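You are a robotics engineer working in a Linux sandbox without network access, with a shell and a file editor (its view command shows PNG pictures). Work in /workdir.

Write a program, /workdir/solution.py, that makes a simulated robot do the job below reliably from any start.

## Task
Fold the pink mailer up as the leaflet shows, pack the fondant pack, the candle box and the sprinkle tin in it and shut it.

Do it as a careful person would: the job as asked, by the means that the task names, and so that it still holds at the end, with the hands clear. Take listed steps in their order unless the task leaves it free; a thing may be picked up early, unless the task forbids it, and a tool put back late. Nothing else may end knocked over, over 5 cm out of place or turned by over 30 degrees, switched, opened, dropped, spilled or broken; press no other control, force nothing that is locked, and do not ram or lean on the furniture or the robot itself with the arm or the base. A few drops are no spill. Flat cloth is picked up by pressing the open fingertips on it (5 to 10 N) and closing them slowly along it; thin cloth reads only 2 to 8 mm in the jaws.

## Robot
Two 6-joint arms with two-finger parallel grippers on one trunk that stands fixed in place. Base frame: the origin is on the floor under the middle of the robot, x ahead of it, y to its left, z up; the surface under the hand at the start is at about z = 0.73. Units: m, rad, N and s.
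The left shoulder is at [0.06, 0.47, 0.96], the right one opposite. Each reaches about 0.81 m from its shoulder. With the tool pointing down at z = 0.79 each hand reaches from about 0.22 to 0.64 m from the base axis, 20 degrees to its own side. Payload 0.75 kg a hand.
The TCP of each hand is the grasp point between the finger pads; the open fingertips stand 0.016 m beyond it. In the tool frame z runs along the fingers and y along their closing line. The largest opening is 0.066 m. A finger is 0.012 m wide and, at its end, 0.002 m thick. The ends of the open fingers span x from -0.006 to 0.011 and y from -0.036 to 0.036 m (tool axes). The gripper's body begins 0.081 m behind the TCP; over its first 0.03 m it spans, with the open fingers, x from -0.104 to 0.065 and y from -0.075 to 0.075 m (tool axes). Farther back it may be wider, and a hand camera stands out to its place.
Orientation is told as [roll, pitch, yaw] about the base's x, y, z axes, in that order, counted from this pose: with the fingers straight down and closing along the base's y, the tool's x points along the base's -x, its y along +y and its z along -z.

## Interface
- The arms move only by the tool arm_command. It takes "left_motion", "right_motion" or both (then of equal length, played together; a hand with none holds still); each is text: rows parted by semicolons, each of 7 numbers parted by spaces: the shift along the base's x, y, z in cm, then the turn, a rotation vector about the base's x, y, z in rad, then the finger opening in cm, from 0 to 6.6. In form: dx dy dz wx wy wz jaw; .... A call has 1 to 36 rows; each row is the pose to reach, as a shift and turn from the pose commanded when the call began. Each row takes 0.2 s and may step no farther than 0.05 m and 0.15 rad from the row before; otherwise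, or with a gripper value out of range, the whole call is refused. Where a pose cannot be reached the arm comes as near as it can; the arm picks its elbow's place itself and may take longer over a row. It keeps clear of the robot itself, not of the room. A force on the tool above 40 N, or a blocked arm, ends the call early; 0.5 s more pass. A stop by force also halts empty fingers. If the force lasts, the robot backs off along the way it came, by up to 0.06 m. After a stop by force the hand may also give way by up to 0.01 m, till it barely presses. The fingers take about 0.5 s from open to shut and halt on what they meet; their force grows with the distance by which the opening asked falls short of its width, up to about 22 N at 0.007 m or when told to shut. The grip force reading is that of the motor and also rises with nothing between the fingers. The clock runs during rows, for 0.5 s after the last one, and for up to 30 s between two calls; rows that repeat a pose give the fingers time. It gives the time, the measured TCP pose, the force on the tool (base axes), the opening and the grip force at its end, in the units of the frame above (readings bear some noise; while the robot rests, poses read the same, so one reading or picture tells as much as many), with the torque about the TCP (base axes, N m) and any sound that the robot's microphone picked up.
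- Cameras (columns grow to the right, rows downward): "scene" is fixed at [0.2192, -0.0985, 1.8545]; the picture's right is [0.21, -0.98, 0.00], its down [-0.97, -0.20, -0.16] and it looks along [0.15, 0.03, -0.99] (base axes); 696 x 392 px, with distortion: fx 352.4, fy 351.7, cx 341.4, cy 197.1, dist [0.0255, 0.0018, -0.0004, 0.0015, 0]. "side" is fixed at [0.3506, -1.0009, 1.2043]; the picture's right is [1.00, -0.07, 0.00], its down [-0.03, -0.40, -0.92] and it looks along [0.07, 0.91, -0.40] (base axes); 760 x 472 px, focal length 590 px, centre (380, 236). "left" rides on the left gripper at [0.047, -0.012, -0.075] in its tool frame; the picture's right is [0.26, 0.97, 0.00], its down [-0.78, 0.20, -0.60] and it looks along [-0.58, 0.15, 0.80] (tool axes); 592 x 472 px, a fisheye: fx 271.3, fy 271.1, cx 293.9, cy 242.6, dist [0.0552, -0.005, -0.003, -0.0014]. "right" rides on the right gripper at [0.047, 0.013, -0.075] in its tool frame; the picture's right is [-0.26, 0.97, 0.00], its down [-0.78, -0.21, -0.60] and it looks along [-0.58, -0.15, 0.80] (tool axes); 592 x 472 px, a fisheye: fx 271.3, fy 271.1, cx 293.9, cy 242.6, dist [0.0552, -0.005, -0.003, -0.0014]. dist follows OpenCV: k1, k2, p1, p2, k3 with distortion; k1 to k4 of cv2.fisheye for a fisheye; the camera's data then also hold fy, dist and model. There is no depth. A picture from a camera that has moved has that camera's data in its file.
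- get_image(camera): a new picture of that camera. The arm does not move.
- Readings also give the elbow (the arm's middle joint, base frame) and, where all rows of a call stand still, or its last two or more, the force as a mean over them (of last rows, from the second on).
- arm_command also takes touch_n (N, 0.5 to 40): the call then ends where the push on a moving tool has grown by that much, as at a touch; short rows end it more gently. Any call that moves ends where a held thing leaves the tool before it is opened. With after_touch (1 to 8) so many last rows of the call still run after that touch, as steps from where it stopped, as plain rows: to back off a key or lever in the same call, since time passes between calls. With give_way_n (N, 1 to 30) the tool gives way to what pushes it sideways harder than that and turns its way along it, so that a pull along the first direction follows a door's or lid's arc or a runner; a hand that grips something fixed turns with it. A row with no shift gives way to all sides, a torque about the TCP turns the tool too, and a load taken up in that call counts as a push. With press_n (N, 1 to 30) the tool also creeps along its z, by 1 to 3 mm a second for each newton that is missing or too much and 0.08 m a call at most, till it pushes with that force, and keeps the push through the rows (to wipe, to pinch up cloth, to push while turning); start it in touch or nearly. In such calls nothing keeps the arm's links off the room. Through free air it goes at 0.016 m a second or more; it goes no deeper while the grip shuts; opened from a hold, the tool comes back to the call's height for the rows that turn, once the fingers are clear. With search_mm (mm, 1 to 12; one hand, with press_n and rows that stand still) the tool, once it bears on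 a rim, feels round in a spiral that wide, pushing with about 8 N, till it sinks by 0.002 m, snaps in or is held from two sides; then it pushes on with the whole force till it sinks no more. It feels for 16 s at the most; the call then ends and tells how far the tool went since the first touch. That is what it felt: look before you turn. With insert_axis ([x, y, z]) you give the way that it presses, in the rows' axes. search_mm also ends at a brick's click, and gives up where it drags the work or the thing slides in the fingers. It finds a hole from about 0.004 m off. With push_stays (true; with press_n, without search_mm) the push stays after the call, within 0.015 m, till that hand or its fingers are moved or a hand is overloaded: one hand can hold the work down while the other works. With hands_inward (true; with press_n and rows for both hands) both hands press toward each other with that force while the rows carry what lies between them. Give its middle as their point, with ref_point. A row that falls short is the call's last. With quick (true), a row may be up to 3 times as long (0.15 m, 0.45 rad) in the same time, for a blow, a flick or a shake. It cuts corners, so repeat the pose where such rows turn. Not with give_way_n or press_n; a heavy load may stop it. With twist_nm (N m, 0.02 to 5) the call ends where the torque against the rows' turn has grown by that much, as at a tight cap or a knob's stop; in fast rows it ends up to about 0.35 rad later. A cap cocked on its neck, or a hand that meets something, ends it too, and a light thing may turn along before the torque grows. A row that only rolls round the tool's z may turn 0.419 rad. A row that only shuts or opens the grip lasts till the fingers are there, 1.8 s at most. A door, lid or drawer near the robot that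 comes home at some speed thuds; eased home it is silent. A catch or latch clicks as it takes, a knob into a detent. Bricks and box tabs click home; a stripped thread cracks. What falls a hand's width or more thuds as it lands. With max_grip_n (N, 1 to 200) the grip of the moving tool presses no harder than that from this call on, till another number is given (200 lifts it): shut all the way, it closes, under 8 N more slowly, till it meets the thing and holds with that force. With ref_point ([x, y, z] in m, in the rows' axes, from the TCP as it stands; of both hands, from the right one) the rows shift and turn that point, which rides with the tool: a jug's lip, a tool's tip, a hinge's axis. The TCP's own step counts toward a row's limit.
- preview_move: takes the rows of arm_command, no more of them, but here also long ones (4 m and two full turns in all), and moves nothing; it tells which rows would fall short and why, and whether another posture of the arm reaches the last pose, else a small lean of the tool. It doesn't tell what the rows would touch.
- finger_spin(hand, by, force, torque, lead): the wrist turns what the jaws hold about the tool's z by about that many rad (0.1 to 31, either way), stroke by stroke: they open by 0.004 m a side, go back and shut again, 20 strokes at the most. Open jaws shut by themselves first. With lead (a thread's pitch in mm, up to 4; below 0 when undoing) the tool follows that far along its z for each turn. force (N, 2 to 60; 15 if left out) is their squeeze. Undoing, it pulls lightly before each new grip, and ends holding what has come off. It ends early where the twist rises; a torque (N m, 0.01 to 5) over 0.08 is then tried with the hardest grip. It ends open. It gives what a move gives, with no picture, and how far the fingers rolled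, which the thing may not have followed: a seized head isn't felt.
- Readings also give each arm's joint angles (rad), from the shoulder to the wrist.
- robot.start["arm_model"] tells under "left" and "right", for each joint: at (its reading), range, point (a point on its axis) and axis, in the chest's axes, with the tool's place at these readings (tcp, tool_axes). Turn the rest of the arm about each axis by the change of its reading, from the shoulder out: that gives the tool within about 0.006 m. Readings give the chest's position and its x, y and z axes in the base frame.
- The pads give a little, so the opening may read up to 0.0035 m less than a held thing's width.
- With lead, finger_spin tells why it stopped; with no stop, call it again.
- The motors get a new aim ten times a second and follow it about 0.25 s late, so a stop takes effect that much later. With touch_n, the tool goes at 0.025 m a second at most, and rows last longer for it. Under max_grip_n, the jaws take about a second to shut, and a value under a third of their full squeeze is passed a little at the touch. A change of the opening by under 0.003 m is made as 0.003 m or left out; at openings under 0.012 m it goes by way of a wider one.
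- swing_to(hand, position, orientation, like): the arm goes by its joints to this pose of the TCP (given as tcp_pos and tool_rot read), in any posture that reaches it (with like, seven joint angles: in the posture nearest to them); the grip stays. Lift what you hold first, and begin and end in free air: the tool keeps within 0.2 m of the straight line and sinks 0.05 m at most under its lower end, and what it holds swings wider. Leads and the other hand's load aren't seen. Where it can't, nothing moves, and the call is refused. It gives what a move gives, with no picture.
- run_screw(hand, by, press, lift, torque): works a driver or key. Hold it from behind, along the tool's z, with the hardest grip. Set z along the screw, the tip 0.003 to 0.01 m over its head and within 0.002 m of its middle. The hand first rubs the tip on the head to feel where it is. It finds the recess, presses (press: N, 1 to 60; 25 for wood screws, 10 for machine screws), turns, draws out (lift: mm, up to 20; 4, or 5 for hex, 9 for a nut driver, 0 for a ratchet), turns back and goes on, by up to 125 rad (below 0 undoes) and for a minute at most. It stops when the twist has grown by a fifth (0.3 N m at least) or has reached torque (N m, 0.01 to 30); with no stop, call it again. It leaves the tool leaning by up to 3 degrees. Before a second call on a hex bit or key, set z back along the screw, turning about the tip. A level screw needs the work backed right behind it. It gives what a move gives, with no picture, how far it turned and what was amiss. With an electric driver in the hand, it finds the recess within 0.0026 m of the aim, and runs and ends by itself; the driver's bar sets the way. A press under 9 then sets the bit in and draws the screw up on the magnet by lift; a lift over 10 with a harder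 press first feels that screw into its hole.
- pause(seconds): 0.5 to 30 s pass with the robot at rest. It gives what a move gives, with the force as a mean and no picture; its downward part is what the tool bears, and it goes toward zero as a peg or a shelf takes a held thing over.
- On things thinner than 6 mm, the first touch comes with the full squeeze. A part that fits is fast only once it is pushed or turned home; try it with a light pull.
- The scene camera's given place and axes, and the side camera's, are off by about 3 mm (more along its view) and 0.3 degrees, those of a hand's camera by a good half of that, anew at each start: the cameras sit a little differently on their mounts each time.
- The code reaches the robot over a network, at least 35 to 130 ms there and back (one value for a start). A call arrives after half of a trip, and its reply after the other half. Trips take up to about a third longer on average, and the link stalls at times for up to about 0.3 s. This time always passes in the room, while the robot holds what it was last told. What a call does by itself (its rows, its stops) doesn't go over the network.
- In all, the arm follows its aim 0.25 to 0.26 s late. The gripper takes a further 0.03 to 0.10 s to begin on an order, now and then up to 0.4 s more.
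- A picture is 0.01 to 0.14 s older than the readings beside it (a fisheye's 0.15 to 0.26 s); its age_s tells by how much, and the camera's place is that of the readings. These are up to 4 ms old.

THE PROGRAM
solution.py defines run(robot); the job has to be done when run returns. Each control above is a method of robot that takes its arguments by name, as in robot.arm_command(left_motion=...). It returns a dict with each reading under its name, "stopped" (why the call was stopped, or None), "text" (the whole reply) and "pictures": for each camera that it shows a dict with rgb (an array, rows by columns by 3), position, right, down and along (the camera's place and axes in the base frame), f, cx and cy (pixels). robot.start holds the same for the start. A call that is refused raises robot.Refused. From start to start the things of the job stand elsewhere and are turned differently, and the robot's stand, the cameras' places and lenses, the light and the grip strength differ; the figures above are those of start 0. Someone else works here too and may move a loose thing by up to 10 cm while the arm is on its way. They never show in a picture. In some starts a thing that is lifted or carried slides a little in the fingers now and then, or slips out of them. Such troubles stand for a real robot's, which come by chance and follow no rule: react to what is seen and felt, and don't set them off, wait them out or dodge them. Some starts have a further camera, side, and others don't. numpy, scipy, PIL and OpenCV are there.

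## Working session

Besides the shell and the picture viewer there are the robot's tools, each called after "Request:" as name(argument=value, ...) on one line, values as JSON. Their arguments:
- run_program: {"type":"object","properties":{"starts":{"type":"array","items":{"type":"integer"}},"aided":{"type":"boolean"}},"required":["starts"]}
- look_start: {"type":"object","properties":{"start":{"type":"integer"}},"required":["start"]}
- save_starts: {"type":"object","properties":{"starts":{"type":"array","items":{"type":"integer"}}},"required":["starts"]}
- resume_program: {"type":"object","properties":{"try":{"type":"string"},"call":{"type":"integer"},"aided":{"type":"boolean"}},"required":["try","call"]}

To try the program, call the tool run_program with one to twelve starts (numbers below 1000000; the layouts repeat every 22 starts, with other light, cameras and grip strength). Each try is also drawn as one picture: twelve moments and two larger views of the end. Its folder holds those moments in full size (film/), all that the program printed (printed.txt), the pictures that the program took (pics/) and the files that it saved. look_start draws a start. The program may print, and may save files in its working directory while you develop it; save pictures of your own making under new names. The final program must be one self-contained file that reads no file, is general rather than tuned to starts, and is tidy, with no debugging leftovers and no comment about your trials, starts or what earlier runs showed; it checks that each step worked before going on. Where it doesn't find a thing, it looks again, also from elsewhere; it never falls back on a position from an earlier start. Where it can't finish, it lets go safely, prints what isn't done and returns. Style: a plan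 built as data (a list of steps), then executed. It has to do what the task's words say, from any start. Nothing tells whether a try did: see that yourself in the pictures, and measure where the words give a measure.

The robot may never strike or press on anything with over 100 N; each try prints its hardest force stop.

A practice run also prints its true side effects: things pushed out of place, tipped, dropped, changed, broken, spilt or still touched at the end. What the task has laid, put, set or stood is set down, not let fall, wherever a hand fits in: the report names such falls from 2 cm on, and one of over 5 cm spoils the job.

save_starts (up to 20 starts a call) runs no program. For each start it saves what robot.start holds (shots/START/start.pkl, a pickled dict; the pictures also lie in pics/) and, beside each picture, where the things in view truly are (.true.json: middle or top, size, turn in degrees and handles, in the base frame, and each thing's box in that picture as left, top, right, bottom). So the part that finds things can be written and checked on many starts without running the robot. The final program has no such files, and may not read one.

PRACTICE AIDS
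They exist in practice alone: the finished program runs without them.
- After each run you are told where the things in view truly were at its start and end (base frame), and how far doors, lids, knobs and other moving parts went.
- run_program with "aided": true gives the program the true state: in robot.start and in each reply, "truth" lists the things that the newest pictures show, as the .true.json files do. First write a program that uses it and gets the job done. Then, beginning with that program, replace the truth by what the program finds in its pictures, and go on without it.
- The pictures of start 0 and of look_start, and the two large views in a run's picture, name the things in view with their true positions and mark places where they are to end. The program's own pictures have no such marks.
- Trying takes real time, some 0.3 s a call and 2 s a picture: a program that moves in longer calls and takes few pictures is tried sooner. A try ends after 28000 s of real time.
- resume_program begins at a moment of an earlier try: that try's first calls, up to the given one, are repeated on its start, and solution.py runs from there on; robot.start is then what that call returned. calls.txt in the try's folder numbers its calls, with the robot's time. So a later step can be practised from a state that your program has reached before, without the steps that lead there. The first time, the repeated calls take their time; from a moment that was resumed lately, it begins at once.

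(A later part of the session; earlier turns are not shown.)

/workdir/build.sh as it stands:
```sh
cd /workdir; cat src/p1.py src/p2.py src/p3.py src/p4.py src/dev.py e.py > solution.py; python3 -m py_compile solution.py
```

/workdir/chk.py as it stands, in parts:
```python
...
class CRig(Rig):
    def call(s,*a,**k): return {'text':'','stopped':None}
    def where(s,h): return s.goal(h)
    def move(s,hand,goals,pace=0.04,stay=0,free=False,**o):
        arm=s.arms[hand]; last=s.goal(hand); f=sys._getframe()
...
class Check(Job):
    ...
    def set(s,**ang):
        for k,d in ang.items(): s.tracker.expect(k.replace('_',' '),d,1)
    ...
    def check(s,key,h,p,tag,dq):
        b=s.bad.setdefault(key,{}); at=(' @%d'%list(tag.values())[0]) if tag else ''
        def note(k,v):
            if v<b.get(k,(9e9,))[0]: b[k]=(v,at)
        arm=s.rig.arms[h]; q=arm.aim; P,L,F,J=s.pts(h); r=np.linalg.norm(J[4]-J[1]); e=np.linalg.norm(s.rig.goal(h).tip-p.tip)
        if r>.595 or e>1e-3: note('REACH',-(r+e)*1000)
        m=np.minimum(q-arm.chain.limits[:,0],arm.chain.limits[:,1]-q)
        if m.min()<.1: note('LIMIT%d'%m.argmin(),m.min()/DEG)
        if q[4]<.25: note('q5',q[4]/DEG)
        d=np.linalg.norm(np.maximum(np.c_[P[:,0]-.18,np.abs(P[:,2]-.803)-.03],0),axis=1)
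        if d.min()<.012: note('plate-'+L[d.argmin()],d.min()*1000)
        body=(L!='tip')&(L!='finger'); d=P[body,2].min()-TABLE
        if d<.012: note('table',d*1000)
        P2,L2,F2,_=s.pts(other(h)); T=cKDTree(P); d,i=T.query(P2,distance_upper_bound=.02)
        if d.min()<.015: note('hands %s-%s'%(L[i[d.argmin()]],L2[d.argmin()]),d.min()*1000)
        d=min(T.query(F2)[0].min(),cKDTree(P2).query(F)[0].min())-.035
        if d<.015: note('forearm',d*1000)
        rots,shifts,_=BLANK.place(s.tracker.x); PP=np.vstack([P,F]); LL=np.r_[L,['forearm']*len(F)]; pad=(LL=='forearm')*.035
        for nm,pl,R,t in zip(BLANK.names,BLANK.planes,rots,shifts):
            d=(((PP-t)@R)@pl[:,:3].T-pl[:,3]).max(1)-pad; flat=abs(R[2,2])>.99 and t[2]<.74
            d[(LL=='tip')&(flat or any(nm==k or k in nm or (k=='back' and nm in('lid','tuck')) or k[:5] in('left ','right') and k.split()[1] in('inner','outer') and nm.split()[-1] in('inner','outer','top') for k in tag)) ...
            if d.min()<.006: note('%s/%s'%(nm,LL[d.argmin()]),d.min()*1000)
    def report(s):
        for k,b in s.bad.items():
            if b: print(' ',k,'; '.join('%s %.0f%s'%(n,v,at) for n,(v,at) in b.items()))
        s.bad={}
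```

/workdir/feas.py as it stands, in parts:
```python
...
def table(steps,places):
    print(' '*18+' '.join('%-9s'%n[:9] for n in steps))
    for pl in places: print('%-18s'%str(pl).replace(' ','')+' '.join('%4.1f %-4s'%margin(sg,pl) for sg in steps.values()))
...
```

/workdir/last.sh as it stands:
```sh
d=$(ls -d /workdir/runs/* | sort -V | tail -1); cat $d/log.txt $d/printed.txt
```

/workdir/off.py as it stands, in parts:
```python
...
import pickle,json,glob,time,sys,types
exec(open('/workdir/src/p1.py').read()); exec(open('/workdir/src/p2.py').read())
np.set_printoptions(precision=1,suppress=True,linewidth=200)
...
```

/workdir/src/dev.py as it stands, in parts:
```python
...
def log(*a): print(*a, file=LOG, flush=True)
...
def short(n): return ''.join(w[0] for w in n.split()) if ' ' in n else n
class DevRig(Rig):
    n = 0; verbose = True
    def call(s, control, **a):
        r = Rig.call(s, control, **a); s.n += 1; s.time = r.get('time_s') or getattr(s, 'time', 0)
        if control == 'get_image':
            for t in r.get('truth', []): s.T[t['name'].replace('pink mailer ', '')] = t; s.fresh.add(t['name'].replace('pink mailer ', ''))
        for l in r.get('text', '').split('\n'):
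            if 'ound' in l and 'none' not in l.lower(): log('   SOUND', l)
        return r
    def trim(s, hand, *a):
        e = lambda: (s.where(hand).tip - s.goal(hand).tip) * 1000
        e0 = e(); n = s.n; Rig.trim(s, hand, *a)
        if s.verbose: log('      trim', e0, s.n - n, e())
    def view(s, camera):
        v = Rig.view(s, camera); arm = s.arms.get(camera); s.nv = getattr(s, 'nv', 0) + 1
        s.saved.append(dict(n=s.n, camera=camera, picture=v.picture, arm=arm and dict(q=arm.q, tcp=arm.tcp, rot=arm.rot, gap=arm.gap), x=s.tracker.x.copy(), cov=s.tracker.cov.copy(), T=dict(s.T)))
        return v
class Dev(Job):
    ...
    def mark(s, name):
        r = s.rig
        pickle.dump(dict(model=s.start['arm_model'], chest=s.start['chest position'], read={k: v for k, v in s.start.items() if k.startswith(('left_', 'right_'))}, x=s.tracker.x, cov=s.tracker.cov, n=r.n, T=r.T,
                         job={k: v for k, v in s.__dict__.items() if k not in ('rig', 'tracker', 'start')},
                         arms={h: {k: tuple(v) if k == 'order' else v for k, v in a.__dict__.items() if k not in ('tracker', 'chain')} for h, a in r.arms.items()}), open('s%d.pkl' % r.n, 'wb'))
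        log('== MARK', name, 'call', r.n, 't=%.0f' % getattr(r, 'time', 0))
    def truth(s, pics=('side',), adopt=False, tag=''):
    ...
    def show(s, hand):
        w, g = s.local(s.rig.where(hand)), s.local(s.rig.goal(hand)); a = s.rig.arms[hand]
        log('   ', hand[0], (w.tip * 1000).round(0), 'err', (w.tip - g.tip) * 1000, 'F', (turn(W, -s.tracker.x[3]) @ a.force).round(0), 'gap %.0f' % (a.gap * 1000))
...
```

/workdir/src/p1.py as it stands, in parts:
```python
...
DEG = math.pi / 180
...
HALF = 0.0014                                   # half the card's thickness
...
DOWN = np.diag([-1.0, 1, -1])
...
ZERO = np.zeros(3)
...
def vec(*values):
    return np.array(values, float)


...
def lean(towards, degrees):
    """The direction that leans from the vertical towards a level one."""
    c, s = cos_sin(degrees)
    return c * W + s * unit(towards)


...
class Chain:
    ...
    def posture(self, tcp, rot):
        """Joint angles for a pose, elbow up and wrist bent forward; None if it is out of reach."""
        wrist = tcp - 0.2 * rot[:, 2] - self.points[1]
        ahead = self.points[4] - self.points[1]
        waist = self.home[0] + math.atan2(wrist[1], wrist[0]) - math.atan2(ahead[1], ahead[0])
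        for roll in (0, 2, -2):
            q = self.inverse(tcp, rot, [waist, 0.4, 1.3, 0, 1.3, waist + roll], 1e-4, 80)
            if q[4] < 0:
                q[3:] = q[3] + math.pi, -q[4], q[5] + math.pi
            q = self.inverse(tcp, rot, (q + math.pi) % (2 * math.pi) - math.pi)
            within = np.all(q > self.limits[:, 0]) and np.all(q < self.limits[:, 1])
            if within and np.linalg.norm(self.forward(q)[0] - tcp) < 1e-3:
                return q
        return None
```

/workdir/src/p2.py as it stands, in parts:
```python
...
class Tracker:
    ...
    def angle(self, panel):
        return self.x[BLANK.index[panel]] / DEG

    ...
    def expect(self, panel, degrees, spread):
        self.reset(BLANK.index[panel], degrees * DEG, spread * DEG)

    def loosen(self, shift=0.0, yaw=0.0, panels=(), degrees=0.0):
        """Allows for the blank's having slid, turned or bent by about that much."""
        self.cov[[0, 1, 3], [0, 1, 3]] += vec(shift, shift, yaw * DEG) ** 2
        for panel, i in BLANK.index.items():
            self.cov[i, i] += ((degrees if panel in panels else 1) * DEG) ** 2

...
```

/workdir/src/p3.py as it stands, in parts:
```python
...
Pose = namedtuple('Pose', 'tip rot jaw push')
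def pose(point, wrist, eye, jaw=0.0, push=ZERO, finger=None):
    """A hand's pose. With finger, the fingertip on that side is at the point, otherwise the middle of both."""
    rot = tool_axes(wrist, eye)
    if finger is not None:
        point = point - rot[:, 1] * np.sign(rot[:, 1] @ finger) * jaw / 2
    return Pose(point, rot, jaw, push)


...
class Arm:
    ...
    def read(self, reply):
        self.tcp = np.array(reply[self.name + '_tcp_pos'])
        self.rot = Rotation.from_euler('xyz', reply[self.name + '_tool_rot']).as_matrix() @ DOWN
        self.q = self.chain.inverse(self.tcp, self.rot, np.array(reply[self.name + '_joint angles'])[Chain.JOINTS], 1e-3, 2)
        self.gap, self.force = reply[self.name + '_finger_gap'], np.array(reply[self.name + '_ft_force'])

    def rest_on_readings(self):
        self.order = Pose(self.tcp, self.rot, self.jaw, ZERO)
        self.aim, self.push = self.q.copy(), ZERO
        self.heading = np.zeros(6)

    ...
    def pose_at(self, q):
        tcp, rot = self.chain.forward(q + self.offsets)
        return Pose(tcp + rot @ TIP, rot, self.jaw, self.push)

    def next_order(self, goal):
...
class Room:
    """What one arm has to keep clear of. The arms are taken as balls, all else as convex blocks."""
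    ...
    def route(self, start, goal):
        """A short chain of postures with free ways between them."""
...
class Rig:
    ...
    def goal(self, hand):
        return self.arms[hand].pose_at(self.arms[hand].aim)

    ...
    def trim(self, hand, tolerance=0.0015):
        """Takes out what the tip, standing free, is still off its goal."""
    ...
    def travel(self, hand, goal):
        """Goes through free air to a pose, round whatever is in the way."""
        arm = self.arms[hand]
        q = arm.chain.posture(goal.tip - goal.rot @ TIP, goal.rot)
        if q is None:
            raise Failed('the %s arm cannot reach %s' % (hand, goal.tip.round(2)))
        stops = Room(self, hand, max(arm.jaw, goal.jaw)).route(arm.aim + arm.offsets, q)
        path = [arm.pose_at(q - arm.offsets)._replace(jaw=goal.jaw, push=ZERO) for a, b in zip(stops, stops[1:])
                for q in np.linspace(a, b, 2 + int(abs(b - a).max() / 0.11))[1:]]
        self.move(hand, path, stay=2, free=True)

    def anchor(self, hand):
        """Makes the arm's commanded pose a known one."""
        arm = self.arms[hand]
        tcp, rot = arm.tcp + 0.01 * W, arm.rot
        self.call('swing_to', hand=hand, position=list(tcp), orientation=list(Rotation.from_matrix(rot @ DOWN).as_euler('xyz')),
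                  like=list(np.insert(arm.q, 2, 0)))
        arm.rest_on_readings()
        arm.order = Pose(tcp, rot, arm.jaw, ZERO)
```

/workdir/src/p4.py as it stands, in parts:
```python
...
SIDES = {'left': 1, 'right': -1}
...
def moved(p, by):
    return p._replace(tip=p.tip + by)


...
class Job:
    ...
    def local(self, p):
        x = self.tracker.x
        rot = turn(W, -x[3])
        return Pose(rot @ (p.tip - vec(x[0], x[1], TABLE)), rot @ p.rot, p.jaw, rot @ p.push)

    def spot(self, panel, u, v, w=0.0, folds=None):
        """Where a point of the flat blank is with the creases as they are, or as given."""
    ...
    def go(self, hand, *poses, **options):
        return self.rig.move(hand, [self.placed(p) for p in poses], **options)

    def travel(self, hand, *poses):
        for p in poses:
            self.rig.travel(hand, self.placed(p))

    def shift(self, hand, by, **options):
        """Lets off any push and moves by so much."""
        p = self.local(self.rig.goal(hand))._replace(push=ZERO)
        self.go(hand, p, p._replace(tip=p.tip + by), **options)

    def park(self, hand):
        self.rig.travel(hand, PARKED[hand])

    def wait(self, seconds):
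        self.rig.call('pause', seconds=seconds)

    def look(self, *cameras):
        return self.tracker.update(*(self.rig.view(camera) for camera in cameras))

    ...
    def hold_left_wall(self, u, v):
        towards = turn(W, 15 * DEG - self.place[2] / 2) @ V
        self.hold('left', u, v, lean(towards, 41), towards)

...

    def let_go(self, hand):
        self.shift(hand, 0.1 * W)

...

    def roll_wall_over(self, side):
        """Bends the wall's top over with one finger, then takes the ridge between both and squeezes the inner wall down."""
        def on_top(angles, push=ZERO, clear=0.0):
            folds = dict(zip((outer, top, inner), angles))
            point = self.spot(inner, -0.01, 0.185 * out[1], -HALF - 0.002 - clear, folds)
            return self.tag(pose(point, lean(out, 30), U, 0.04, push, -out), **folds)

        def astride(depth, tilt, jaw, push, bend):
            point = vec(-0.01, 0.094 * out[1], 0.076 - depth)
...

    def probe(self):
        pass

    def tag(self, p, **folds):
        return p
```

View /workdir/v/a.png

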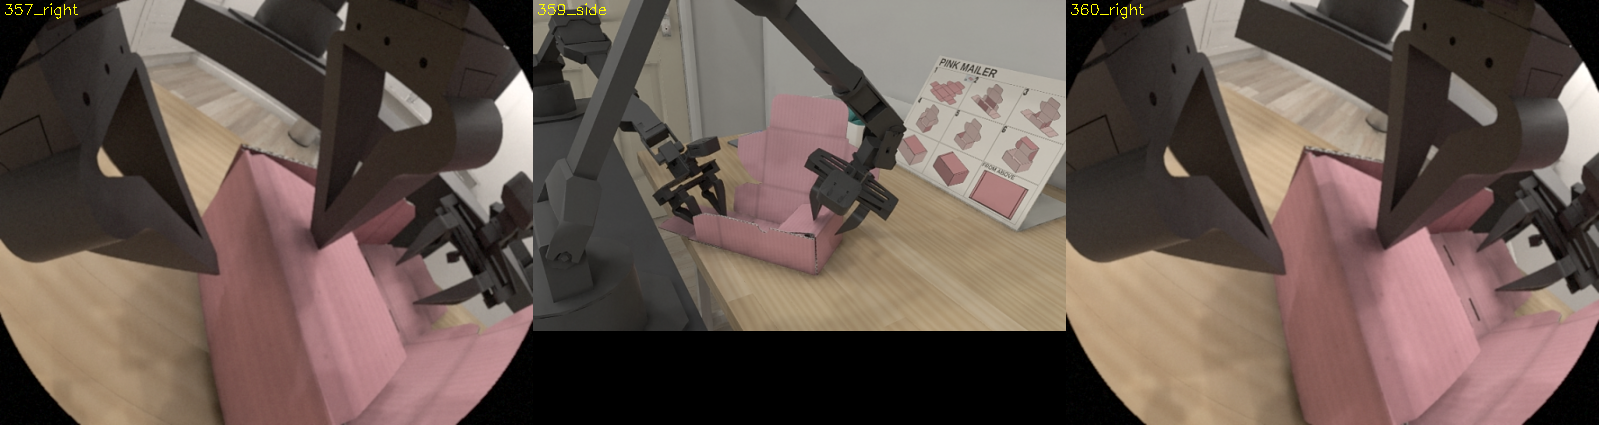

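```bash
cd /workdir && python3 - <<'EOF'
s=open('/workdir/src/p1.py').read()
s=s.replace('''"""Joint angles for a pose, elbow up and wrist bent forward; None if it is out of reach."""''','''"""Joint angles for a pose, elbow up and forearm not upside down; None if it is out of reach."""''')
s=s.replace('''            if q[4] < 0:
                q[3:] = q[3] + math.pi, -q[4], q[5] + math.pi
''','''            if (math.cos(q[3]) * np.sign(q[4]) < -0.6) != (q[4] < 0):
                q[3:] = q[3] + math.pi, -q[4], q[5] + math.pi
''')
open('/workdir/src/p1.py','w').write(s)
s=open('/workdir/src/p3.py').read()
old=s[s.index("        stops = Room(self, hand, max(arm.jaw, goal.jaw))"):]
new='''        stops = Room(self, hand, max(arm.jaw, goal.jaw)).route(arm.aim + arm.offsets, q)
        path = []
        for a, b in zip(stops, stops[1:]):
            leg = [arm.pose_at(q - arm.offsets)._replace(jaw=goal.jaw, push=ZERO) for q in np.linspace(a, b, 2 + int(abs(b - a).max() / 0.11))]
            if a[4] * b[4] < 0:                 # the wrist passes through straight, which only a swing does smoothly
                self.move(hand, path)
                arm.aim, path, leg = b - arm.offsets, [], leg[-1:] * 2
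                self.swing(hand, arm.next_order(leg[0]._replace(jaw=arm.jaw)), arm.aim)
            path += leg[1:]
        self.move(hand, path, stay=2, free=True)

    def swing(self, hand, order, like):
        self.call('swing_to', hand=hand, position=list(order.tip), like=list(np.insert(like, 2, 0)),
                  orientation=list(Rotation.from_matrix(order.rot @ DOWN).as_euler('xyz')))
        self.arms[hand].order = order

    def anchor(self, hand):
        """Makes the arm's commanded pose a known one."""
        arm = self.arms[hand]
        order = Pose(arm.tcp + 0.01 * W, arm.rot, arm.jaw, ZERO)
        self.swing(hand, order, arm.q)
        arm.rest_on_readings()
        arm.order = order
'''
s=s.replace(old,new)
open('/workdir/src/p3.py','w').write(s)
s=open('/workdir/src/p4.py').read()
s=s.replace('''    def let_go(self, hand):''','''    def hold_back_wall(self):
        """Pinches the back wall by its left corner, sets it upright and presses it to the table."""
        grip = pose(vec(0.058, 0.078, 0.066), lean(V, 78), -W)
        beside = moved(grip, self.spot('back', 0.127, 0)[0] / 2 * U - 0.029 * U)._replace(jaw=0.05)
        self.travel('left', moved(beside, -0.09 * grip.rot[:, 2] + 0.01 * W))
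        self.look('left')
        self.go('left', beside, pace=0.02, stay=1, free=True)
        self.go('left', grip._replace(jaw=0.012), grip, pace=0.004, stay=3)
        self.go('left', grip._replace(push=-7 * W), stay=1)
        self.tracker.expect('back', 89, 4)
        self.tracker.loosen(0.004, 3)

    def let_go_of_back_wall(self):
        grip = self.local(self.rig.goal('left'))._replace(push=ZERO)
        self.go('left', grip, grip._replace(jaw=0.04), stay=2)
        self.shift('left', -0.09 * grip.rot[:, 2] + 0.01 * W, pace=0.02)

    def let_go(self, hand):''')
old=s[s.index("    def roll_wall_over(self, side):"):s.index("    def probe(self):")]
new='''    def on_inner_wall(self, side, angles, reach, tilt, jaw, push=ZERO, clear=0.0):
        """The pose with the inside fingertip so far down the inner wall, for the angles of its three creases."""
        out, folds = SIDES[side] * V, dict(zip((side + ' outer', side + ' top', side + ' inner'), angles))
        point = self.spot(side + ' inner', -0.005, (0.173 + reach) * out[1], -HALF - 0.002 - clear, folds)
        return self.tag(pose(point, lean(out, tilt), U, jaw, push[0] * out + push[1] * W, -out), **folds)

    def crease_wall_top(self, side):
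        """Bends the stiff crease at the top of the outer wall, pressing just beyond it."""
        def at(angles, push=ZERO, clear=0.0):
            return self.on_inner_wall(side, angles, 0.012, 30, 0, push, clear)

        now = vec(*(self.tracker.angle(side + panel) for panel in (' outer', ' top', ' inner')))
        first = at(now, clear=0.02)
        self.travel('right', moved(first, 0.02 * SIDES[side] * V))
        self.look('right')
        self.go('right', first, free=True, stay=1)
        self.rig.trim('right')
        self.go('right', *(at((d, now[1] + 5, now[2] + 5), (-1.5, 0)) for d in np.linspace(now[0], 89, 6)), pace=0.006)
        self.go('right', at((89, 20, 30), (-4, -3)), at((89, 45, 32), (-3, -6)), pace=0.002, stay=1)
        self.probe()
        self.go('right', at((88, 80, 34), (0, -9)), pace=0.002, stay=1)
        self.wait(8)
        self.probe()
        self.go('right', at((88, 70, 30)), at((80, 50, 22), clear=0.004), at((50, 40, 20), clear=0.015), pace=0.005)
        for panel, degrees in ((' outer', 50), (' top', 42), (' inner', 20)):
            self.tracker.expect(side + panel, degrees, 8)
        self.tracker.loosen(0.003, 1.5)
        self.shift('right', 0.04 * SIDES[side] * V + 0.02 * W, stay=2)
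        self.look('right', 'scene')

    def roll_wall_over(self, side):
        """Pushes the inner wall over with one finger and squeezes it down beside the outer one."""
        def at(angles, tilt, jaw, push=ZERO, clear=0.0):
            return self.on_inner_wall(side, angles, 0.04, tilt, jaw, push, clear)

        out = SIDES[side] * V
        now = vec(*(self.tracker.angle(side + panel) for panel in (' outer', ' top', ' inner')))
        first = at(now, 30, 0.05, clear=0.015)
        self.travel('right', moved(first, 0.02 * out))
        self.look('right')
        self.go('right', first, *(at((d, now[1] + 5, now[2] + 5), 30, 0.05) for d in np.linspace(now[0], 87, 4)), pace=0.01)
        self.go('right', *(at((87, 58, d), 28, 0.05, (-0.5, -2)) for d in (35, 50, 62)), pace=0.005, stay=1)
        self.probe()
        self.go('right', at((89, 65, 75), 15, 0.036, (0, -3)), pace=0.004, stay=1)
        self.probe()
        pinch = pose(vec(-0.005, 0.09 * out[1], 0.036), W, U)
        self.go('right', moved(pinch, -0.004 * out)._replace(jaw=0.018, push=-3 * W), pace=0.004, stay=1)
        self.probe()
        self.go('right', pinch._replace(push=-3 * W), stay=3, max_grip_n=9)
        self.probe()
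        self.go('right', pinch._replace(push=-12 * W), stay=3)
        self.probe()
        self.go('right', moved(pinch, -0.006 * W)._replace(push=-20 * W), stay=3)
        self.probe()
        self.go('right', pinch, pinch._replace(jaw=0.03), stay=3, max_grip_n=200)
        self.probe()
        self.shift('right', 0.08 * W, stay=1)

'''
s=s.replace(old,new)
open('/workdir/src/p4.py','w').write(s)
s=open('/workdir/chk.py').read()
s=s.replace("if q[4]<.25: note('q5',q[4]/DEG)","if abs(q[4])<.25: note('q5',abs(q[4])/DEG)").replace("    def where(s,h): return s.goal(h)","    def where(s,h): return s.goal(h)\n    def swing(s,h,o,like): s.arms[h].q=s.arms[h].aim")
open('/workdir/chk.py','w').write(s)
EOF
cat > c1.py <<'EOF'
from chk import *
for c,side in (((.395,-.279,36),'right'),):
    j=Check(*c,back=76,front=84); print(c)
    j.set(**{side+'_'+k:v for k,v in dict(back_ear=90,front_ear=90,outer=44,top=2,inner=15).items()})
    try:
        j.hold_left_wall(0,.14); j.let_go('left'); j.hold_back_wall(); print(j.rig.arms['left'].aim)
        j.crease_wall_top(side); j.roll_wall_over(side); j.let_go_of_back_wall(); j.park('left')
    except Failed as e: print(e)
    j.report()
EOF
python3 c1.py
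```

```text
(0.395, -0.279, 36)
[ 1.16  1.12  1.14  0.43 -0.52 -0.33]
  hold_back_wall:101 l left wing/finger 4
  hold_back_wall:102 l back/tip 3; left back ear/finger -1; left wing/finger 0
  hold_back_wall:103 l back/tip 6; left back ear/finger -1; left wing/finger 1
  crease_wall_top:351 r right inner/tip -1
  crease_wall_top:353 r right inner/finger -0 @44
  crease_wall_top:355 r right inner/finger -1 @44; right wing/eye 4 @89
  crease_wall_top:356 r right wing/eye 4 @89
  crease_wall_top:358 r right wing/eye 4 @88
  crease_wall_top:361 r right wing/eye 4 @88
  roll_wall_over:378 r right wing/eye 4 @87
  roll_wall_over:379 r lid/eye 4 @87; right front ear/tip 4 @87; right back ear/tip 5 @87; right wing/eye 4 @87
  roll_wall_over:381 r lid/eye 4 @89; right wing/eye 3 @89; right front ear/tip 2 @89; right back ear/tip 4 @89; right outer/finger 5 @89
  roll_wall_over:384 r lid/eye 4; right front ear/tip 2; right back ear/tip 3; right wing/eye 4; right outer/tip -1; right top/finger 1; right inner/tip -1; right outer/finger 0; right inner/finger -1
  roll_wall_over:386 r lid/eye 4; right front ear/tip -1; right back ear/tip -1; right wing/eye 4; right outer/tip -1; right top/finger -1; right inner/finger -1
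  roll_wall_over:388 r lid/eye 4; right front ear/tip -1; right back ear/tip -1; right wing/eye 4; right outer/tip -1; right top/finger -1; right inner/finger -1
  roll_wall_over:390 r lid/eye 3; right front ear/tip -1; right back ear/tip -1; right wing/eye 3; right outer/tip -1; right top/finger -0; right inner/finger -1
  roll_wall_over:392 r lid/eye 4; right front ear/tip -1; right back ear/tip -1; right wing/eye 4; right outer/tip -1; right top/finger -1; right inner/finger -1; right inner/tip -1
  roll_wall_over:394 r lid/eye 4; right wing/eye 4; right inner/tip -1; tuck/eye 5
  let_go_of_back_wall:109 l back/tip -1; lid/tip 2; left back ear/finger 1; left wing/finger 2
  let_go_of_back_wall:110 l plate-wrist 11
```

```bash
cd /workdir && python3 - <<'EOF'
s=open('/workdir/src/p4.py').read()
s=s.replace("self.spot(side + ' inner', -0.005, (0.173","self.spot(side + ' inner', -0.018, (0.173").replace("pinch = pose(vec(-0.005,","pinch = pose(vec(-0.018,")
s=s.replace("beside = moved(grip, self.spot('back', 0.127, 0)[0] / 2 * U - 0.029 * U)._replace(jaw=0.05)","beside = moved(grip, (self.spot('back', 0.11, 0)[0] - 0.058) * U)._replace(jaw=0.06)")
s=s.replace("-0.09 * grip.rot[:, 2] + 0.01 * W","0.08 * V + 0.03 * W")
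open('/workdir/src/p4.py','w').write(s)
EOF
python3 c1.py | grep -v roll_wall
cat > e.py <<'EOF'
STATE = '041_start4/s303.pkl'
def script(j):
    j.rig.verbose = False; j.watch = ()
    j.let_go('left'); j.hold_back_wall(); j.show('left'); j.truth(('side', 'left', 'scene'), adopt=True); j.look('right', 'scene'); j.mark('back held')
    j.crease_wall_top('right'); j.truth(('side', 'scene'), adopt=True); j.mark('top creased')
    j.roll_wall_over('right'); j.truth(('side', 'scene')); j.mark('rolled')
    j.let_go_of_back_wall(); j.park('left'); j.park('right'); j.truth(('side', 'scene'), adopt=True); j.mark('free')
EOF
sh build.sh
```

```text
(0.395, -0.279, 36)
[ 1.16  1.12  1.14  0.43 -0.52 -0.33]
  hold_back_wall:102 l back/tip 3; left back ear/finger -1; left wing/finger 0
  hold_back_wall:103 l back/tip 6; left back ear/finger -1; left wing/finger 1
  crease_wall_top:351 r right inner/tip -1; right inner/finger 6
  crease_wall_top:353 r right inner/finger -0 @44
  crease_wall_top:355 r right inner/finger -1 @44
  let_go_of_back_wall:109 l back/tip -1; lid/tip 2; left back ear/finger 1; left wing/finger 2
```

Request:
resume_program(try="041_start4", call=303, aided=true)

```text
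start 4: the program ran to its end; ended at 622 s after 67 calls; force stops 0; side effects: none; picture: runs/042_start4/film.png
truly, at the start (base frame, m): pink mailer middle [0.371, -0.265, 0.731], turned -89.0 degrees; fondant pack middle [0.588, 0.151, 0.746], turned 8.0 degrees; pink mailer inside top [0.375, -0.265, 0.733], turned -89.0 degrees; candle box middle [0.568, 0.239, 0.746], turned 17.0 degrees; sprinkle tin middle [0.609, 0.063, 0.746], turned 13.0 degrees; pink mailer back wall middle [0.467, -0.263, 0.731], turned to 0.0 degrees (shut 90.0, open 0.0); pink mailer left outer wall middle [0.369, -0.135, 0.731], turned to -0.0 degrees (shut 90.0, open 0.0); pink mailer left back ear middle [0.463, -0.147, 0.731], turned to 0.0 degrees (shut 90.0, open 0.0); pink mailer left wall top middle [0.368, -0.095, 0.731], turned to 0.0 degrees (shut 90.0, open 0.0); pink mailer front wall middle [0.276, -0.267, 0.731], turned to -0.0 degrees (shut 90.0, open 0.0); pink mailer left front ear middle [0.275, -0.151, 0.731], turned to -0.0 degrees (shut 90.0, open 0.0); pink mailer left inner wall middle [0.367, -0.056, 0.731], turned to 0.0 degrees (shut 90.0, open 0.0); pink mailer lid middle [0.561, -0.261, 0.731], turned to 0.0 degrees (shut 90.0, open 0.0); pink mailer left lid wing middle [0.558, -0.152, 0.731], turned to 0.0 degrees (shut 90.0, open 0.0); pink mailer right back ear middle [0.468, -0.379, 0.731], turned to 0.0 degrees (shut 90.0, open 0.0); pink mailer right outer wall middle [0.374, -0.395, 0.731], turned to 0.0 degrees (shut 90.0, open 0.0)
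truly, at the end (base frame, m): pink mailer middle [0.397, -0.279, 0.731], turned -54.0 degrees; fondant pack middle [0.588, 0.151, 0.746], turned 8.0 degrees; pink mailer inside top [0.4, -0.277, 0.733], turned -54.0 degrees; candle box middle [0.568, 0.239, 0.746], turned 17.0 degrees; sprinkle tin middle [0.609, 0.063, 0.746], turned 13.0 degrees; pink mailer right front ear middle [0.42, -0.373, 0.769], turned to 89.6 degrees (shut 90.0, open 0.0); pink mailer front wall middle [0.346, -0.316, 0.768], turned to 84.2 degrees (shut 90.0, open 0.0); pink mailer right wall top middle [0.45, -0.352, 0.806], turned to 69.4 degrees (shut 90.0, open 0.0); pink mailer right inner wall middle [0.447, -0.349, 0.771], turned to 109.3 degrees (shut 90.0, open 0.0); pink mailer right outer wall middle [0.452, -0.355, 0.768], turned to 89.9 degrees (shut 90.0, open 0.0); pink mailer right lid wing middle [0.507, -0.334, 0.862], turned to 1.2 degrees (shut 90.0, open 0.0); pink mailer tuck flap middle [0.442, -0.246, 0.952], turned to 0.8 degrees (shut 90.0, open 0.0); pink mailer lid middle [0.444, -0.245, 0.862], turned to 1.3 degrees (shut 90.0, open 0.0); pink mailer right back ear middle [0.476, -0.333, 0.767], turned to 89.6 degrees (shut 90.0, open 0.0); pink mailer left front ear middle [0.277, -0.222, 0.766], turned to -0.9 degrees (shut 90.0, open 0.0); pink mailer back wall middle [0.445, -0.244, 0.768], turned to 89.9 degrees (shut 90.0, open 0.0)
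truly, parts that move: pink mailer back wall turns from 90 (shut) to 0 (open) degrees: 0 at the start, 0 to 90.1 on the way, 89.9 at the end; pink mailer left outer wall turns from 90 (shut) to 0 (open) degrees: -0 at the start, -0 to 1.8 on the way, 0.4 at the end; pink mailer left back ear turns from 90 (shut) to 0 (open) degrees: 0 at the start, -0.8 to 0 on the way, -0.8 at the end; pink mailer left wall top turns from 90 (shut) to 0 (open) degrees: 0 at the start, 0 to 0.7 on the way, 0.6 at the end; pink mailer front wall turns from 90 (shut) to 0 (open) degrees: -0 at the start, -0 to 85.8 on the way, 84.2 at the end; pink mailer left front ear turns from 90 (shut) to 0 (open) degrees: -0 at the start, -1 to -0 on the way, -0.9 at the end; pink mailer left inner wall turns from 90 (shut) to 0 (open) degrees: 0 at the start, 0 to 0.2 on the way, 0.1 at the end; pink mailer lid turns from 90 (shut) to 0 (open) degrees: 0 at the start, 0 to 4.6 on the way, 1.3 at the end
```

```bash
cd /workdir; sh last.sh
```

```text
    l [63. 77. 65.] err [ 4.7 -1.1 -1. ] F [ 4.  9. 16.] gap 2
   TRUE (0.397 -0.277 36)  back=90 ro=43 ri=15
== MARK back held call 315 t=556
   TRUE@probe (0.397 -0.278 36)  back=90 rfe=93 rbe=90 ro=90 rt=53 ri=28
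    r [-18. -78.  84.] err [-0.3  1.1 -1.8] F [ 2. -5.  6.] gap 0
   TRUE@wait (0.397 -0.278 36)  front=84 back=90 rfe=89 rbe=90 ro=88 rt=86 ri=40
   TRUE@probe (0.397 -0.278 36)  front=84 back=90 rfe=89 rbe=90 ro=88 rt=86 ri=39
    r [-20. -71.  68.] err [-2.4  5.6 -7.1] F [2. 0. 6.] gap 0
   look right+scene 245/268  rt 42/50
   TRUE (0.397 -0.278 36)  back=90 ro=47 rt=50 ri=21
== MARK top creased call 336 t=586
   look right 71/90  rfe 93/88
   TRUE@probe (0.397 -0.278 36)  front=84 back=90 rfe=89 rbe=90 ro=87 rt=85 ri=31
    r [-17. -75.  51.] err [ 0.6  1.  -0.7] F [-6.  4.  4.] gap 50
   TRUE@probe (0.397 -0.278 36)  front=85 back=90 rfe=90 rbe=90 ro=89 rt=93 ri=43
    r [-18. -78.  45.] err [-0.2 -1.3 -0.1] F [ 8. -6.  0.] gap 36
   TRUE@probe (0.396 -0.278 36)  front=86 back=90 rfe=89 rbe=90 ro=89 rt=97 ri=65
    r [-19. -86.  41.] err [-0.8  0.   4.9] F [ 1. -0.  7.] gap 20
   TRUE@probe (0.397 -0.278 36)  front=86 back=90 rfe=89 rbe=90 ro=89 rt=97 ri=65
    r [-18. -86.  41.] err [0.  3.7 4.8] F [-12.   7.  18.] gap 20
   TRUE@probe (0.397 -0.278 36)  front=86 back=90 rfe=89 rbe=90 ro=89 rt=97 ri=65
    r [-17. -86.  37.] err [1.  4.2 1.5] F [-3.  4. 21.] gap 20
   TRUE@probe (0.397 -0.278 36)  front=86 back=90 rfe=89 rbe=90 ro=89 rt=97 ri=66
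    r [-17. -84.  25.] err [ 1.2  6.  -5.4] F [ 1.  4. 21.] gap 25
   TRUE@probe (0.396 -0.279 36) tilt 1 front=84 back=90 rfe=90 rbe=90 ro=90 rt=69 ri=109
    r [-19. -91.  36.] err [-0.6 -1.2  0.4] F [-1.  0. -5.] gap 30
   TRUE (0.396 -0.279 36) tilt 1 back=90 rfe=90 rbe=90 ro=90 rt=69 ri=109
== MARK rolled call 363 t=607
   TRUE (0.397 -0.279 36)  front=84 back=90 rfe=90 rbe=90 ro=90 rt=69 ri=109
== MARK free call 370 t=622
```

```bash
cd /workdir && ls runs/042_start4; tail -42 runs/042_start4/calls.txt | cut -c1-220; I=-9: python3 mont.py right,side 3 0.9
```

```text
calls.txt
film
film.png
log.txt
pics
printed.txt
s315.pkl
s336.pkl
s363.pkl
s370.pkl
solution.py
views.pkl
329 579.9 s get_image
330 580.0 s get_image
331 584.6 s arm_command
332 586.1 s arm_command
333 586.2 s get_image
334 586.3 s get_image
335 586.7 s get_image
336 586.8 s get_image
337 588.0 s arm_command
338 588.0 s get_image
339 591.6 s arm_command
340 593.8 s arm_command
341 593.8 s get_image
342 593.9 s get_image
343 595.6 s arm_command
344 595.6 s get_image
345 595.7 s get_image
346 597.3 s arm_command
347 597.4 s get_image
348 597.5 s get_image
349 598.8 s arm_command
350 598.9 s get_image
351 599.0 s get_image
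352 600.8 s arm_command
353 600.8 s get_image
354 600.9 s get_image
355 602.7 s arm_command
356 602.8 s get_image
357 602.9 s get_image
358 605.9 s arm_command
359 605.9 s get_image
360 606.0 s get_image
361 607.4 s arm_command
362 607.5 s get_image
363 607.5 s get_image
364 609.5 s arm_command
365 611.3 s arm_command
366 614.2 s swing_to
367 615.6 s arm_command
368 622.0 s arm_command
369 622.1 s get_image
370 622.2 s get_image
/workdir/runs/042_start4 (1275, 1599, 3)
```

View /workdir/v/a.png

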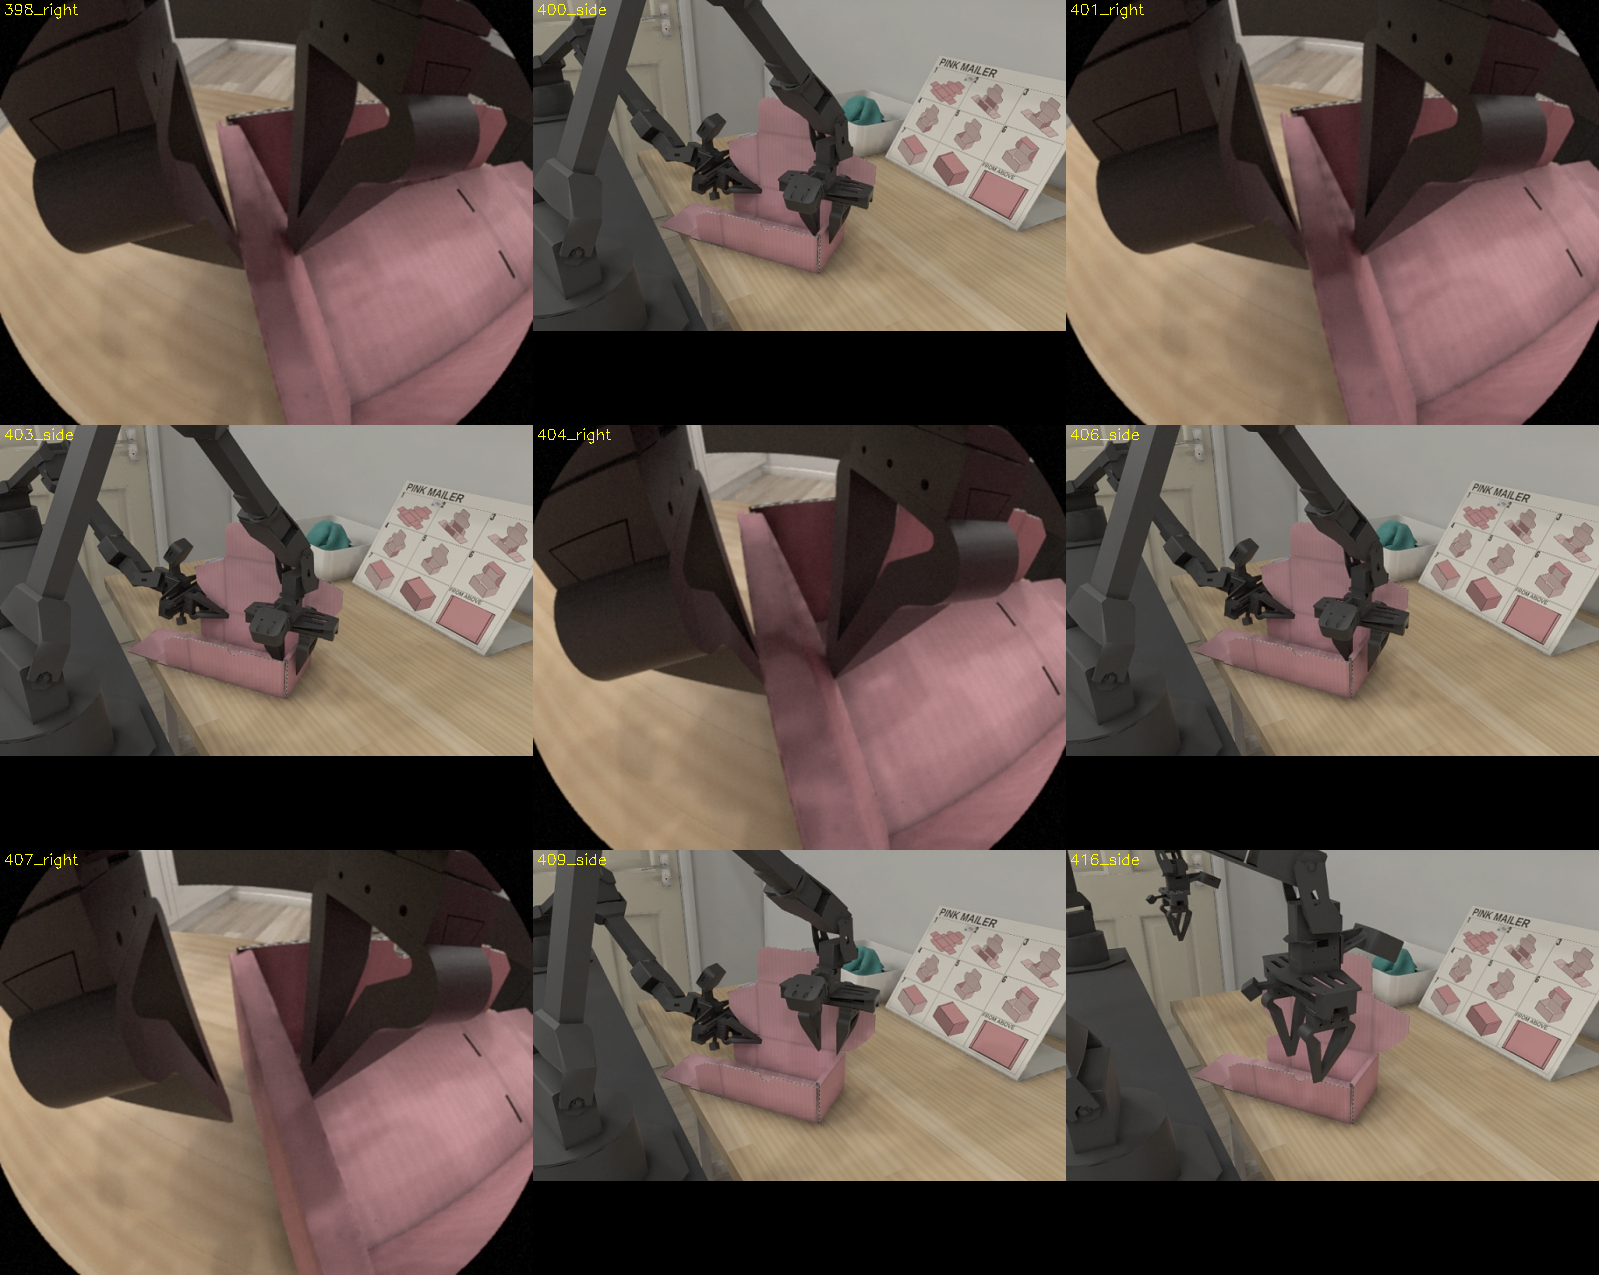

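```bash
cd /workdir
python3 - <<'EOF'
s=open('/workdir/src/dev.py').read()
s=s.replace("""            if 'ound' in l and 'none' not in l.lower(): log('   SOUND', l)""","""            k = l.split(':')[0].strip()
            if l.strip() and not k.startswith(('left_', 'right_', 'time_s', 'chest', 'truth')) and l[:25] not in SEEN and control != 'get_image':
                log('   TEXT', s.n, l[:200])
                if not any(w in l.lower() for w in ('click', 'thud', 'sound', 'heard')): SEEN.add(l[:25])""")
s=s.replace("class DevRig(Rig):","SEEN = set()\nclass DevRig(Rig):")
open('/workdir/src/dev.py','w').write(s)
EOF
cat > e.py <<'EOF'
STATE = '042_start4/s370.pkl'
def script(j):
    j.rig.verbose = False; j.watch = ()
    def rt(tag):
        j.truth(('side',), tag=tag); T = j.rig.T; log('     ', [T['right ' + n]['now'] for n in ('outer wall', 'wall top', 'inner wall')]); j.show('right')
    j.tracker.loosen(.003, 2); j.look('scene', 'right')
    p = pose(vec(-.018, -.0885, .0775), W, U)
    j.travel('right', moved(p, .05 * W)); j.look('right')
    j.go('right', moved(p, .006 * W), free=True, stay=1); j.rig.trim('right')
    for f in (6, 14, 24):
        j.go('right', p._replace(push=-f * W), pace=.002, stay=3); rt('@%d' % f)
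    j.wait(6)
    j.go('right', p, moved(p, .02 * W), stay=2); rt('@off')
    pinch = pose(vec(-0.018, -0.09, 0.025), W, U)
    j.go('right', moved(p, .02 * W)._replace(jaw=.03), pinch._replace(jaw=.03), pace=.02, stay=1)
    j.go('right', pinch, stay=4); rt('@pinch')
    j.go('right', pinch._replace(jaw=.03), stay=3); rt('@open')
    j.go('right', moved(p, .02 * W)._replace(jaw=.03), moved(p, .02 * W), moved(p, .006 * W), stay=2, pace=.02)
    for f in (14, 24):
        j.go('right', p._replace(push=-f * W), pace=.002, stay=3); rt('@%d' % f)
    j.go('right', p, moved(p, .02 * W), stay=2); rt('@off')
    j.travel('right', pose(vec(-.0, -.01, .11), lean(-V,5), V, .066)); j.look('right'); j.mark('pressed')
EOF
sh build.sh
```

```text
(no output)
```

Request:
resume_program(try="042_start4", call=370, aided=true)

```text
start 4: the program ran to its end; ended at 666 s after 29 calls; force stops 0; side effects: none; picture: runs/043_start4/film.png
truly, at the start (base frame, m): pink mailer middle [0.371, -0.265, 0.731], turned -89.0 degrees; fondant pack middle [0.588, 0.151, 0.746], turned 8.0 degrees; pink mailer inside top [0.375, -0.265, 0.733], turned -89.0 degrees; candle box middle [0.568, 0.239, 0.746], turned 17.0 degrees; sprinkle tin middle [0.609, 0.063, 0.746], turned 13.0 degrees; pink mailer back wall middle [0.467, -0.263, 0.731], turned to 0.0 degrees (shut 90.0, open 0.0); pink mailer left outer wall middle [0.369, -0.135, 0.731], turned to -0.0 degrees (shut 90.0, open 0.0); pink mailer left back ear middle [0.463, -0.147, 0.731], turned to 0.0 degrees (shut 90.0, open 0.0); pink mailer left wall top middle [0.368, -0.095, 0.731], turned to 0.0 degrees (shut 90.0, open 0.0); pink mailer front wall middle [0.276, -0.267, 0.731], turned to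 -0.0 degrees (shut 90.0, open 0.0); pink mailer left front ear middle [0.275, -0.151, 0.731], turned to -0.0 degrees (shut 90.0, open 0.0); pink mailer left inner wall middle [0.367, -0.056, 0.731], turned to 0.0 degrees (shut 90.0, open 0.0); pink mailer lid middle [0.561, -0.261, 0.731], turned to 0.0 degrees (shut 90.0, open 0.0); pink mailer left lid wing middle [0.558, -0.152, 0.731], turned to 0.0 degrees (shut 90.0, open 0.0); pink mailer right back ear middle [0.468, -0.379, 0.731], turned to 0.0 degrees (shut 90.0, open 0.0); pink mailer right outer wall middle [0.374, -0.395, 0.731], turned to 0.0 degrees (shut 90.0, open 0.0)
truly, at the end (base frame, m): pink mailer middle [0.401, -0.293, 0.731], turned -54.0 degrees; fondant pack middle [0.588, 0.151, 0.746], turned 8.0 degrees; pink mailer inside top [0.404, -0.291, 0.733], turned -54.0 degrees; candle box middle [0.568, 0.239, 0.746], turned 17.0 degrees; sprinkle tin middle [0.609, 0.063, 0.746], turned 13.0 degrees; pink mailer lid middle [0.47, -0.243, 0.859], turned to -0.2 degrees (shut 90.0, open 0.0); pink mailer back wall middle [0.455, -0.254, 0.767], turned to 78.4 degrees (shut 90.0, open 0.0); pink mailer right inner wall middle [0.462, -0.377, 0.807], turned to 60.0 degrees (shut 90.0, open 0.0); pink mailer front wall middle [0.35, -0.331, 0.767], turned to 82.5 degrees (shut 90.0, open 0.0); pink mailer right back ear middle [0.488, -0.344, 0.771], turned to 86.1 degrees (shut 90.0, open 0.0); pink mailer right front ear middle [0.424, -0.388, 0.77], turned to 89.1 degrees (shut 90.0, open 0.0); pink mailer tuck flap middle [0.484, -0.233, 0.948], turned to 0.8 degrees (shut 90.0, open 0.0); pink mailer right lid wing middle [0.534, -0.332, 0.859], turned to 1.1 degrees (shut 90.0, open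 0.0); pink mailer left lid wing middle [0.405, -0.155, 0.859], turned to 0.8 degrees (shut 90.0, open 0.0); pink mailer right outer wall middle [0.47, -0.387, 0.76], turned to 51.2 degrees (shut 90.0, open 0.0); pink mailer right wall top middle [0.483, -0.405, 0.792], turned to 50.0 degrees (shut 90.0, open 0.0)
truly, parts that move: pink mailer back wall turns from 90 (shut) to 0 (open) degrees: 0 at the start, 0 to 90.1 on the way, 78.4 at the end; pink mailer left outer wall turns from 90 (shut) to 0 (open) degrees: -0 at the start, -0 to 0.7 on the way, 0.4 at the end; pink mailer left back ear turns from 90 (shut) to 0 (open) degrees: 0 at the start, -0.8 to 0 on the way, -0.8 at the end; pink mailer left wall top turns from 90 (shut) to 0 (open) degrees: 0 at the start, 0 to 0.7 on the way, 0.6 at the end; pink mailer front wall turns from 90 (shut) to 0 (open) degrees: -0 at the start, -0 to 85.8 on the way, 82.5 at the end; pink mailer left front ear turns from 90 (shut) to 0 (open) degrees: -0 at the start, -1 to -0 on the way, -0.9 at the end; pink mailer left inner wall turns from 90 (shut) to 0 (open) degrees: 0 at the start, 0 to 0.1 on the way, 0.1 at the end; pink mailer lid turns from 90 (shut) to 0 (open) degrees: 0 at the start, -0.2 to 1.4 on the way, -0.2 at the end
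```

```bash
cd /workdir; sh last.sh
```

```text
   TEXT 373 right joints allow a turn about the tool's z of: [0.175, -5.76]
   TRUE@6 (0.397 -0.279 36)  front=84 back=90 rfe=90 rbe=90 ro=90 rt=70 ri=109
      [89.9, 69.7, 109.1]
    r [-20. -88.  78.] err [-1.7  0.7  0.5] F [-4.  1. 11.] gap 0
   TRUE@14 (0.397 -0.279 36)  front=84 back=90 rfe=90 rbe=90 ro=90 rt=70 ri=109
      [89.9, 69.9, 108.8]
    r [-20. -88.  78.] err [-1.6  0.5  0.3] F [-4.  1. 23.] gap 0
   TRUE@24 (0.397 -0.279 36)  front=84 back=90 rfe=90 rbe=90 ro=90 rt=70 ri=109
      [89.8, 70.1, 108.6]
    r [-20. -88.  78.] err [-1.5  0.4  0.3] F [-3.  1. 36.] gap 0
   TRUE@wait (0.397 -0.279 36)  front=84 back=90 rfe=90 rbe=90 ro=90 rt=70 ri=108
   TRUE@off (0.397 -0.279 36)  front=84 back=90 rfe=90 rbe=90 ro=90 rt=70 ri=109
      [89.9, 69.6, 108.8]
    r [-19. -89.  98.] err [-0.7 -0.2  0.9] F [-1.  0. -6.] gap 0
   TRUE@pinch (0.397 -0.280 36)  front=84 back=90 rfe=90 rbe=90 ro=90 rt=69 ri=111
      [90.0, 69.2, 110.9]
    r [-18. -90.  26.] err [ 0.4 -0.1  0.5] F [3. 0. 6.] gap 8
   TRUE@open (0.401 -0.288 37)  front=84 back=84 rfe=89 rbe=89 ro=89 rt=71 ri=88
      [88.6, 70.7, 88.0]
    r [-18. -90.  25.] err [ 0.5 -0.   0.4] F [2. 0. 4.] gap 30
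   TRUE@14 (0.376 -0.290 36) tilt 22 front=82 back=82 rfe=90 rbe=90 ro=90 rt=69 ri=111
      [90.0, 68.8, 111.2]
    r [-26. -87.  68.] err [-8.   1.9 -9.8] F [-0. -1. 12.] gap 8
   TRUE@24 (0.376 -0.289 36) tilt 12 front=83 back=82 rfe=90 rbe=90 ro=90 rt=69 ri=111
      [90.0, 68.7, 111.3]
    r [-35. -85.  57.] err [-16.9   3.5 -20.7] F [-3. -2.  9.] gap 8
   TRUE@off (0.395 -0.282 36) tilt 9 front=83 back=82 rfe=90 rbe=90 ro=90 rt=69 ri=111
      [90.0, 68.6, 111.4]
    r [-18. -89.  95.] err [-0.  -1.  -2.1] F [-1. -1. -7.] gap 8
   look right 27/89 [-1.2 14.6  0.5] back 90/78 ro 89/51 rt 69/50 ri 109/60
== MARK pressed call 399 t=666
```

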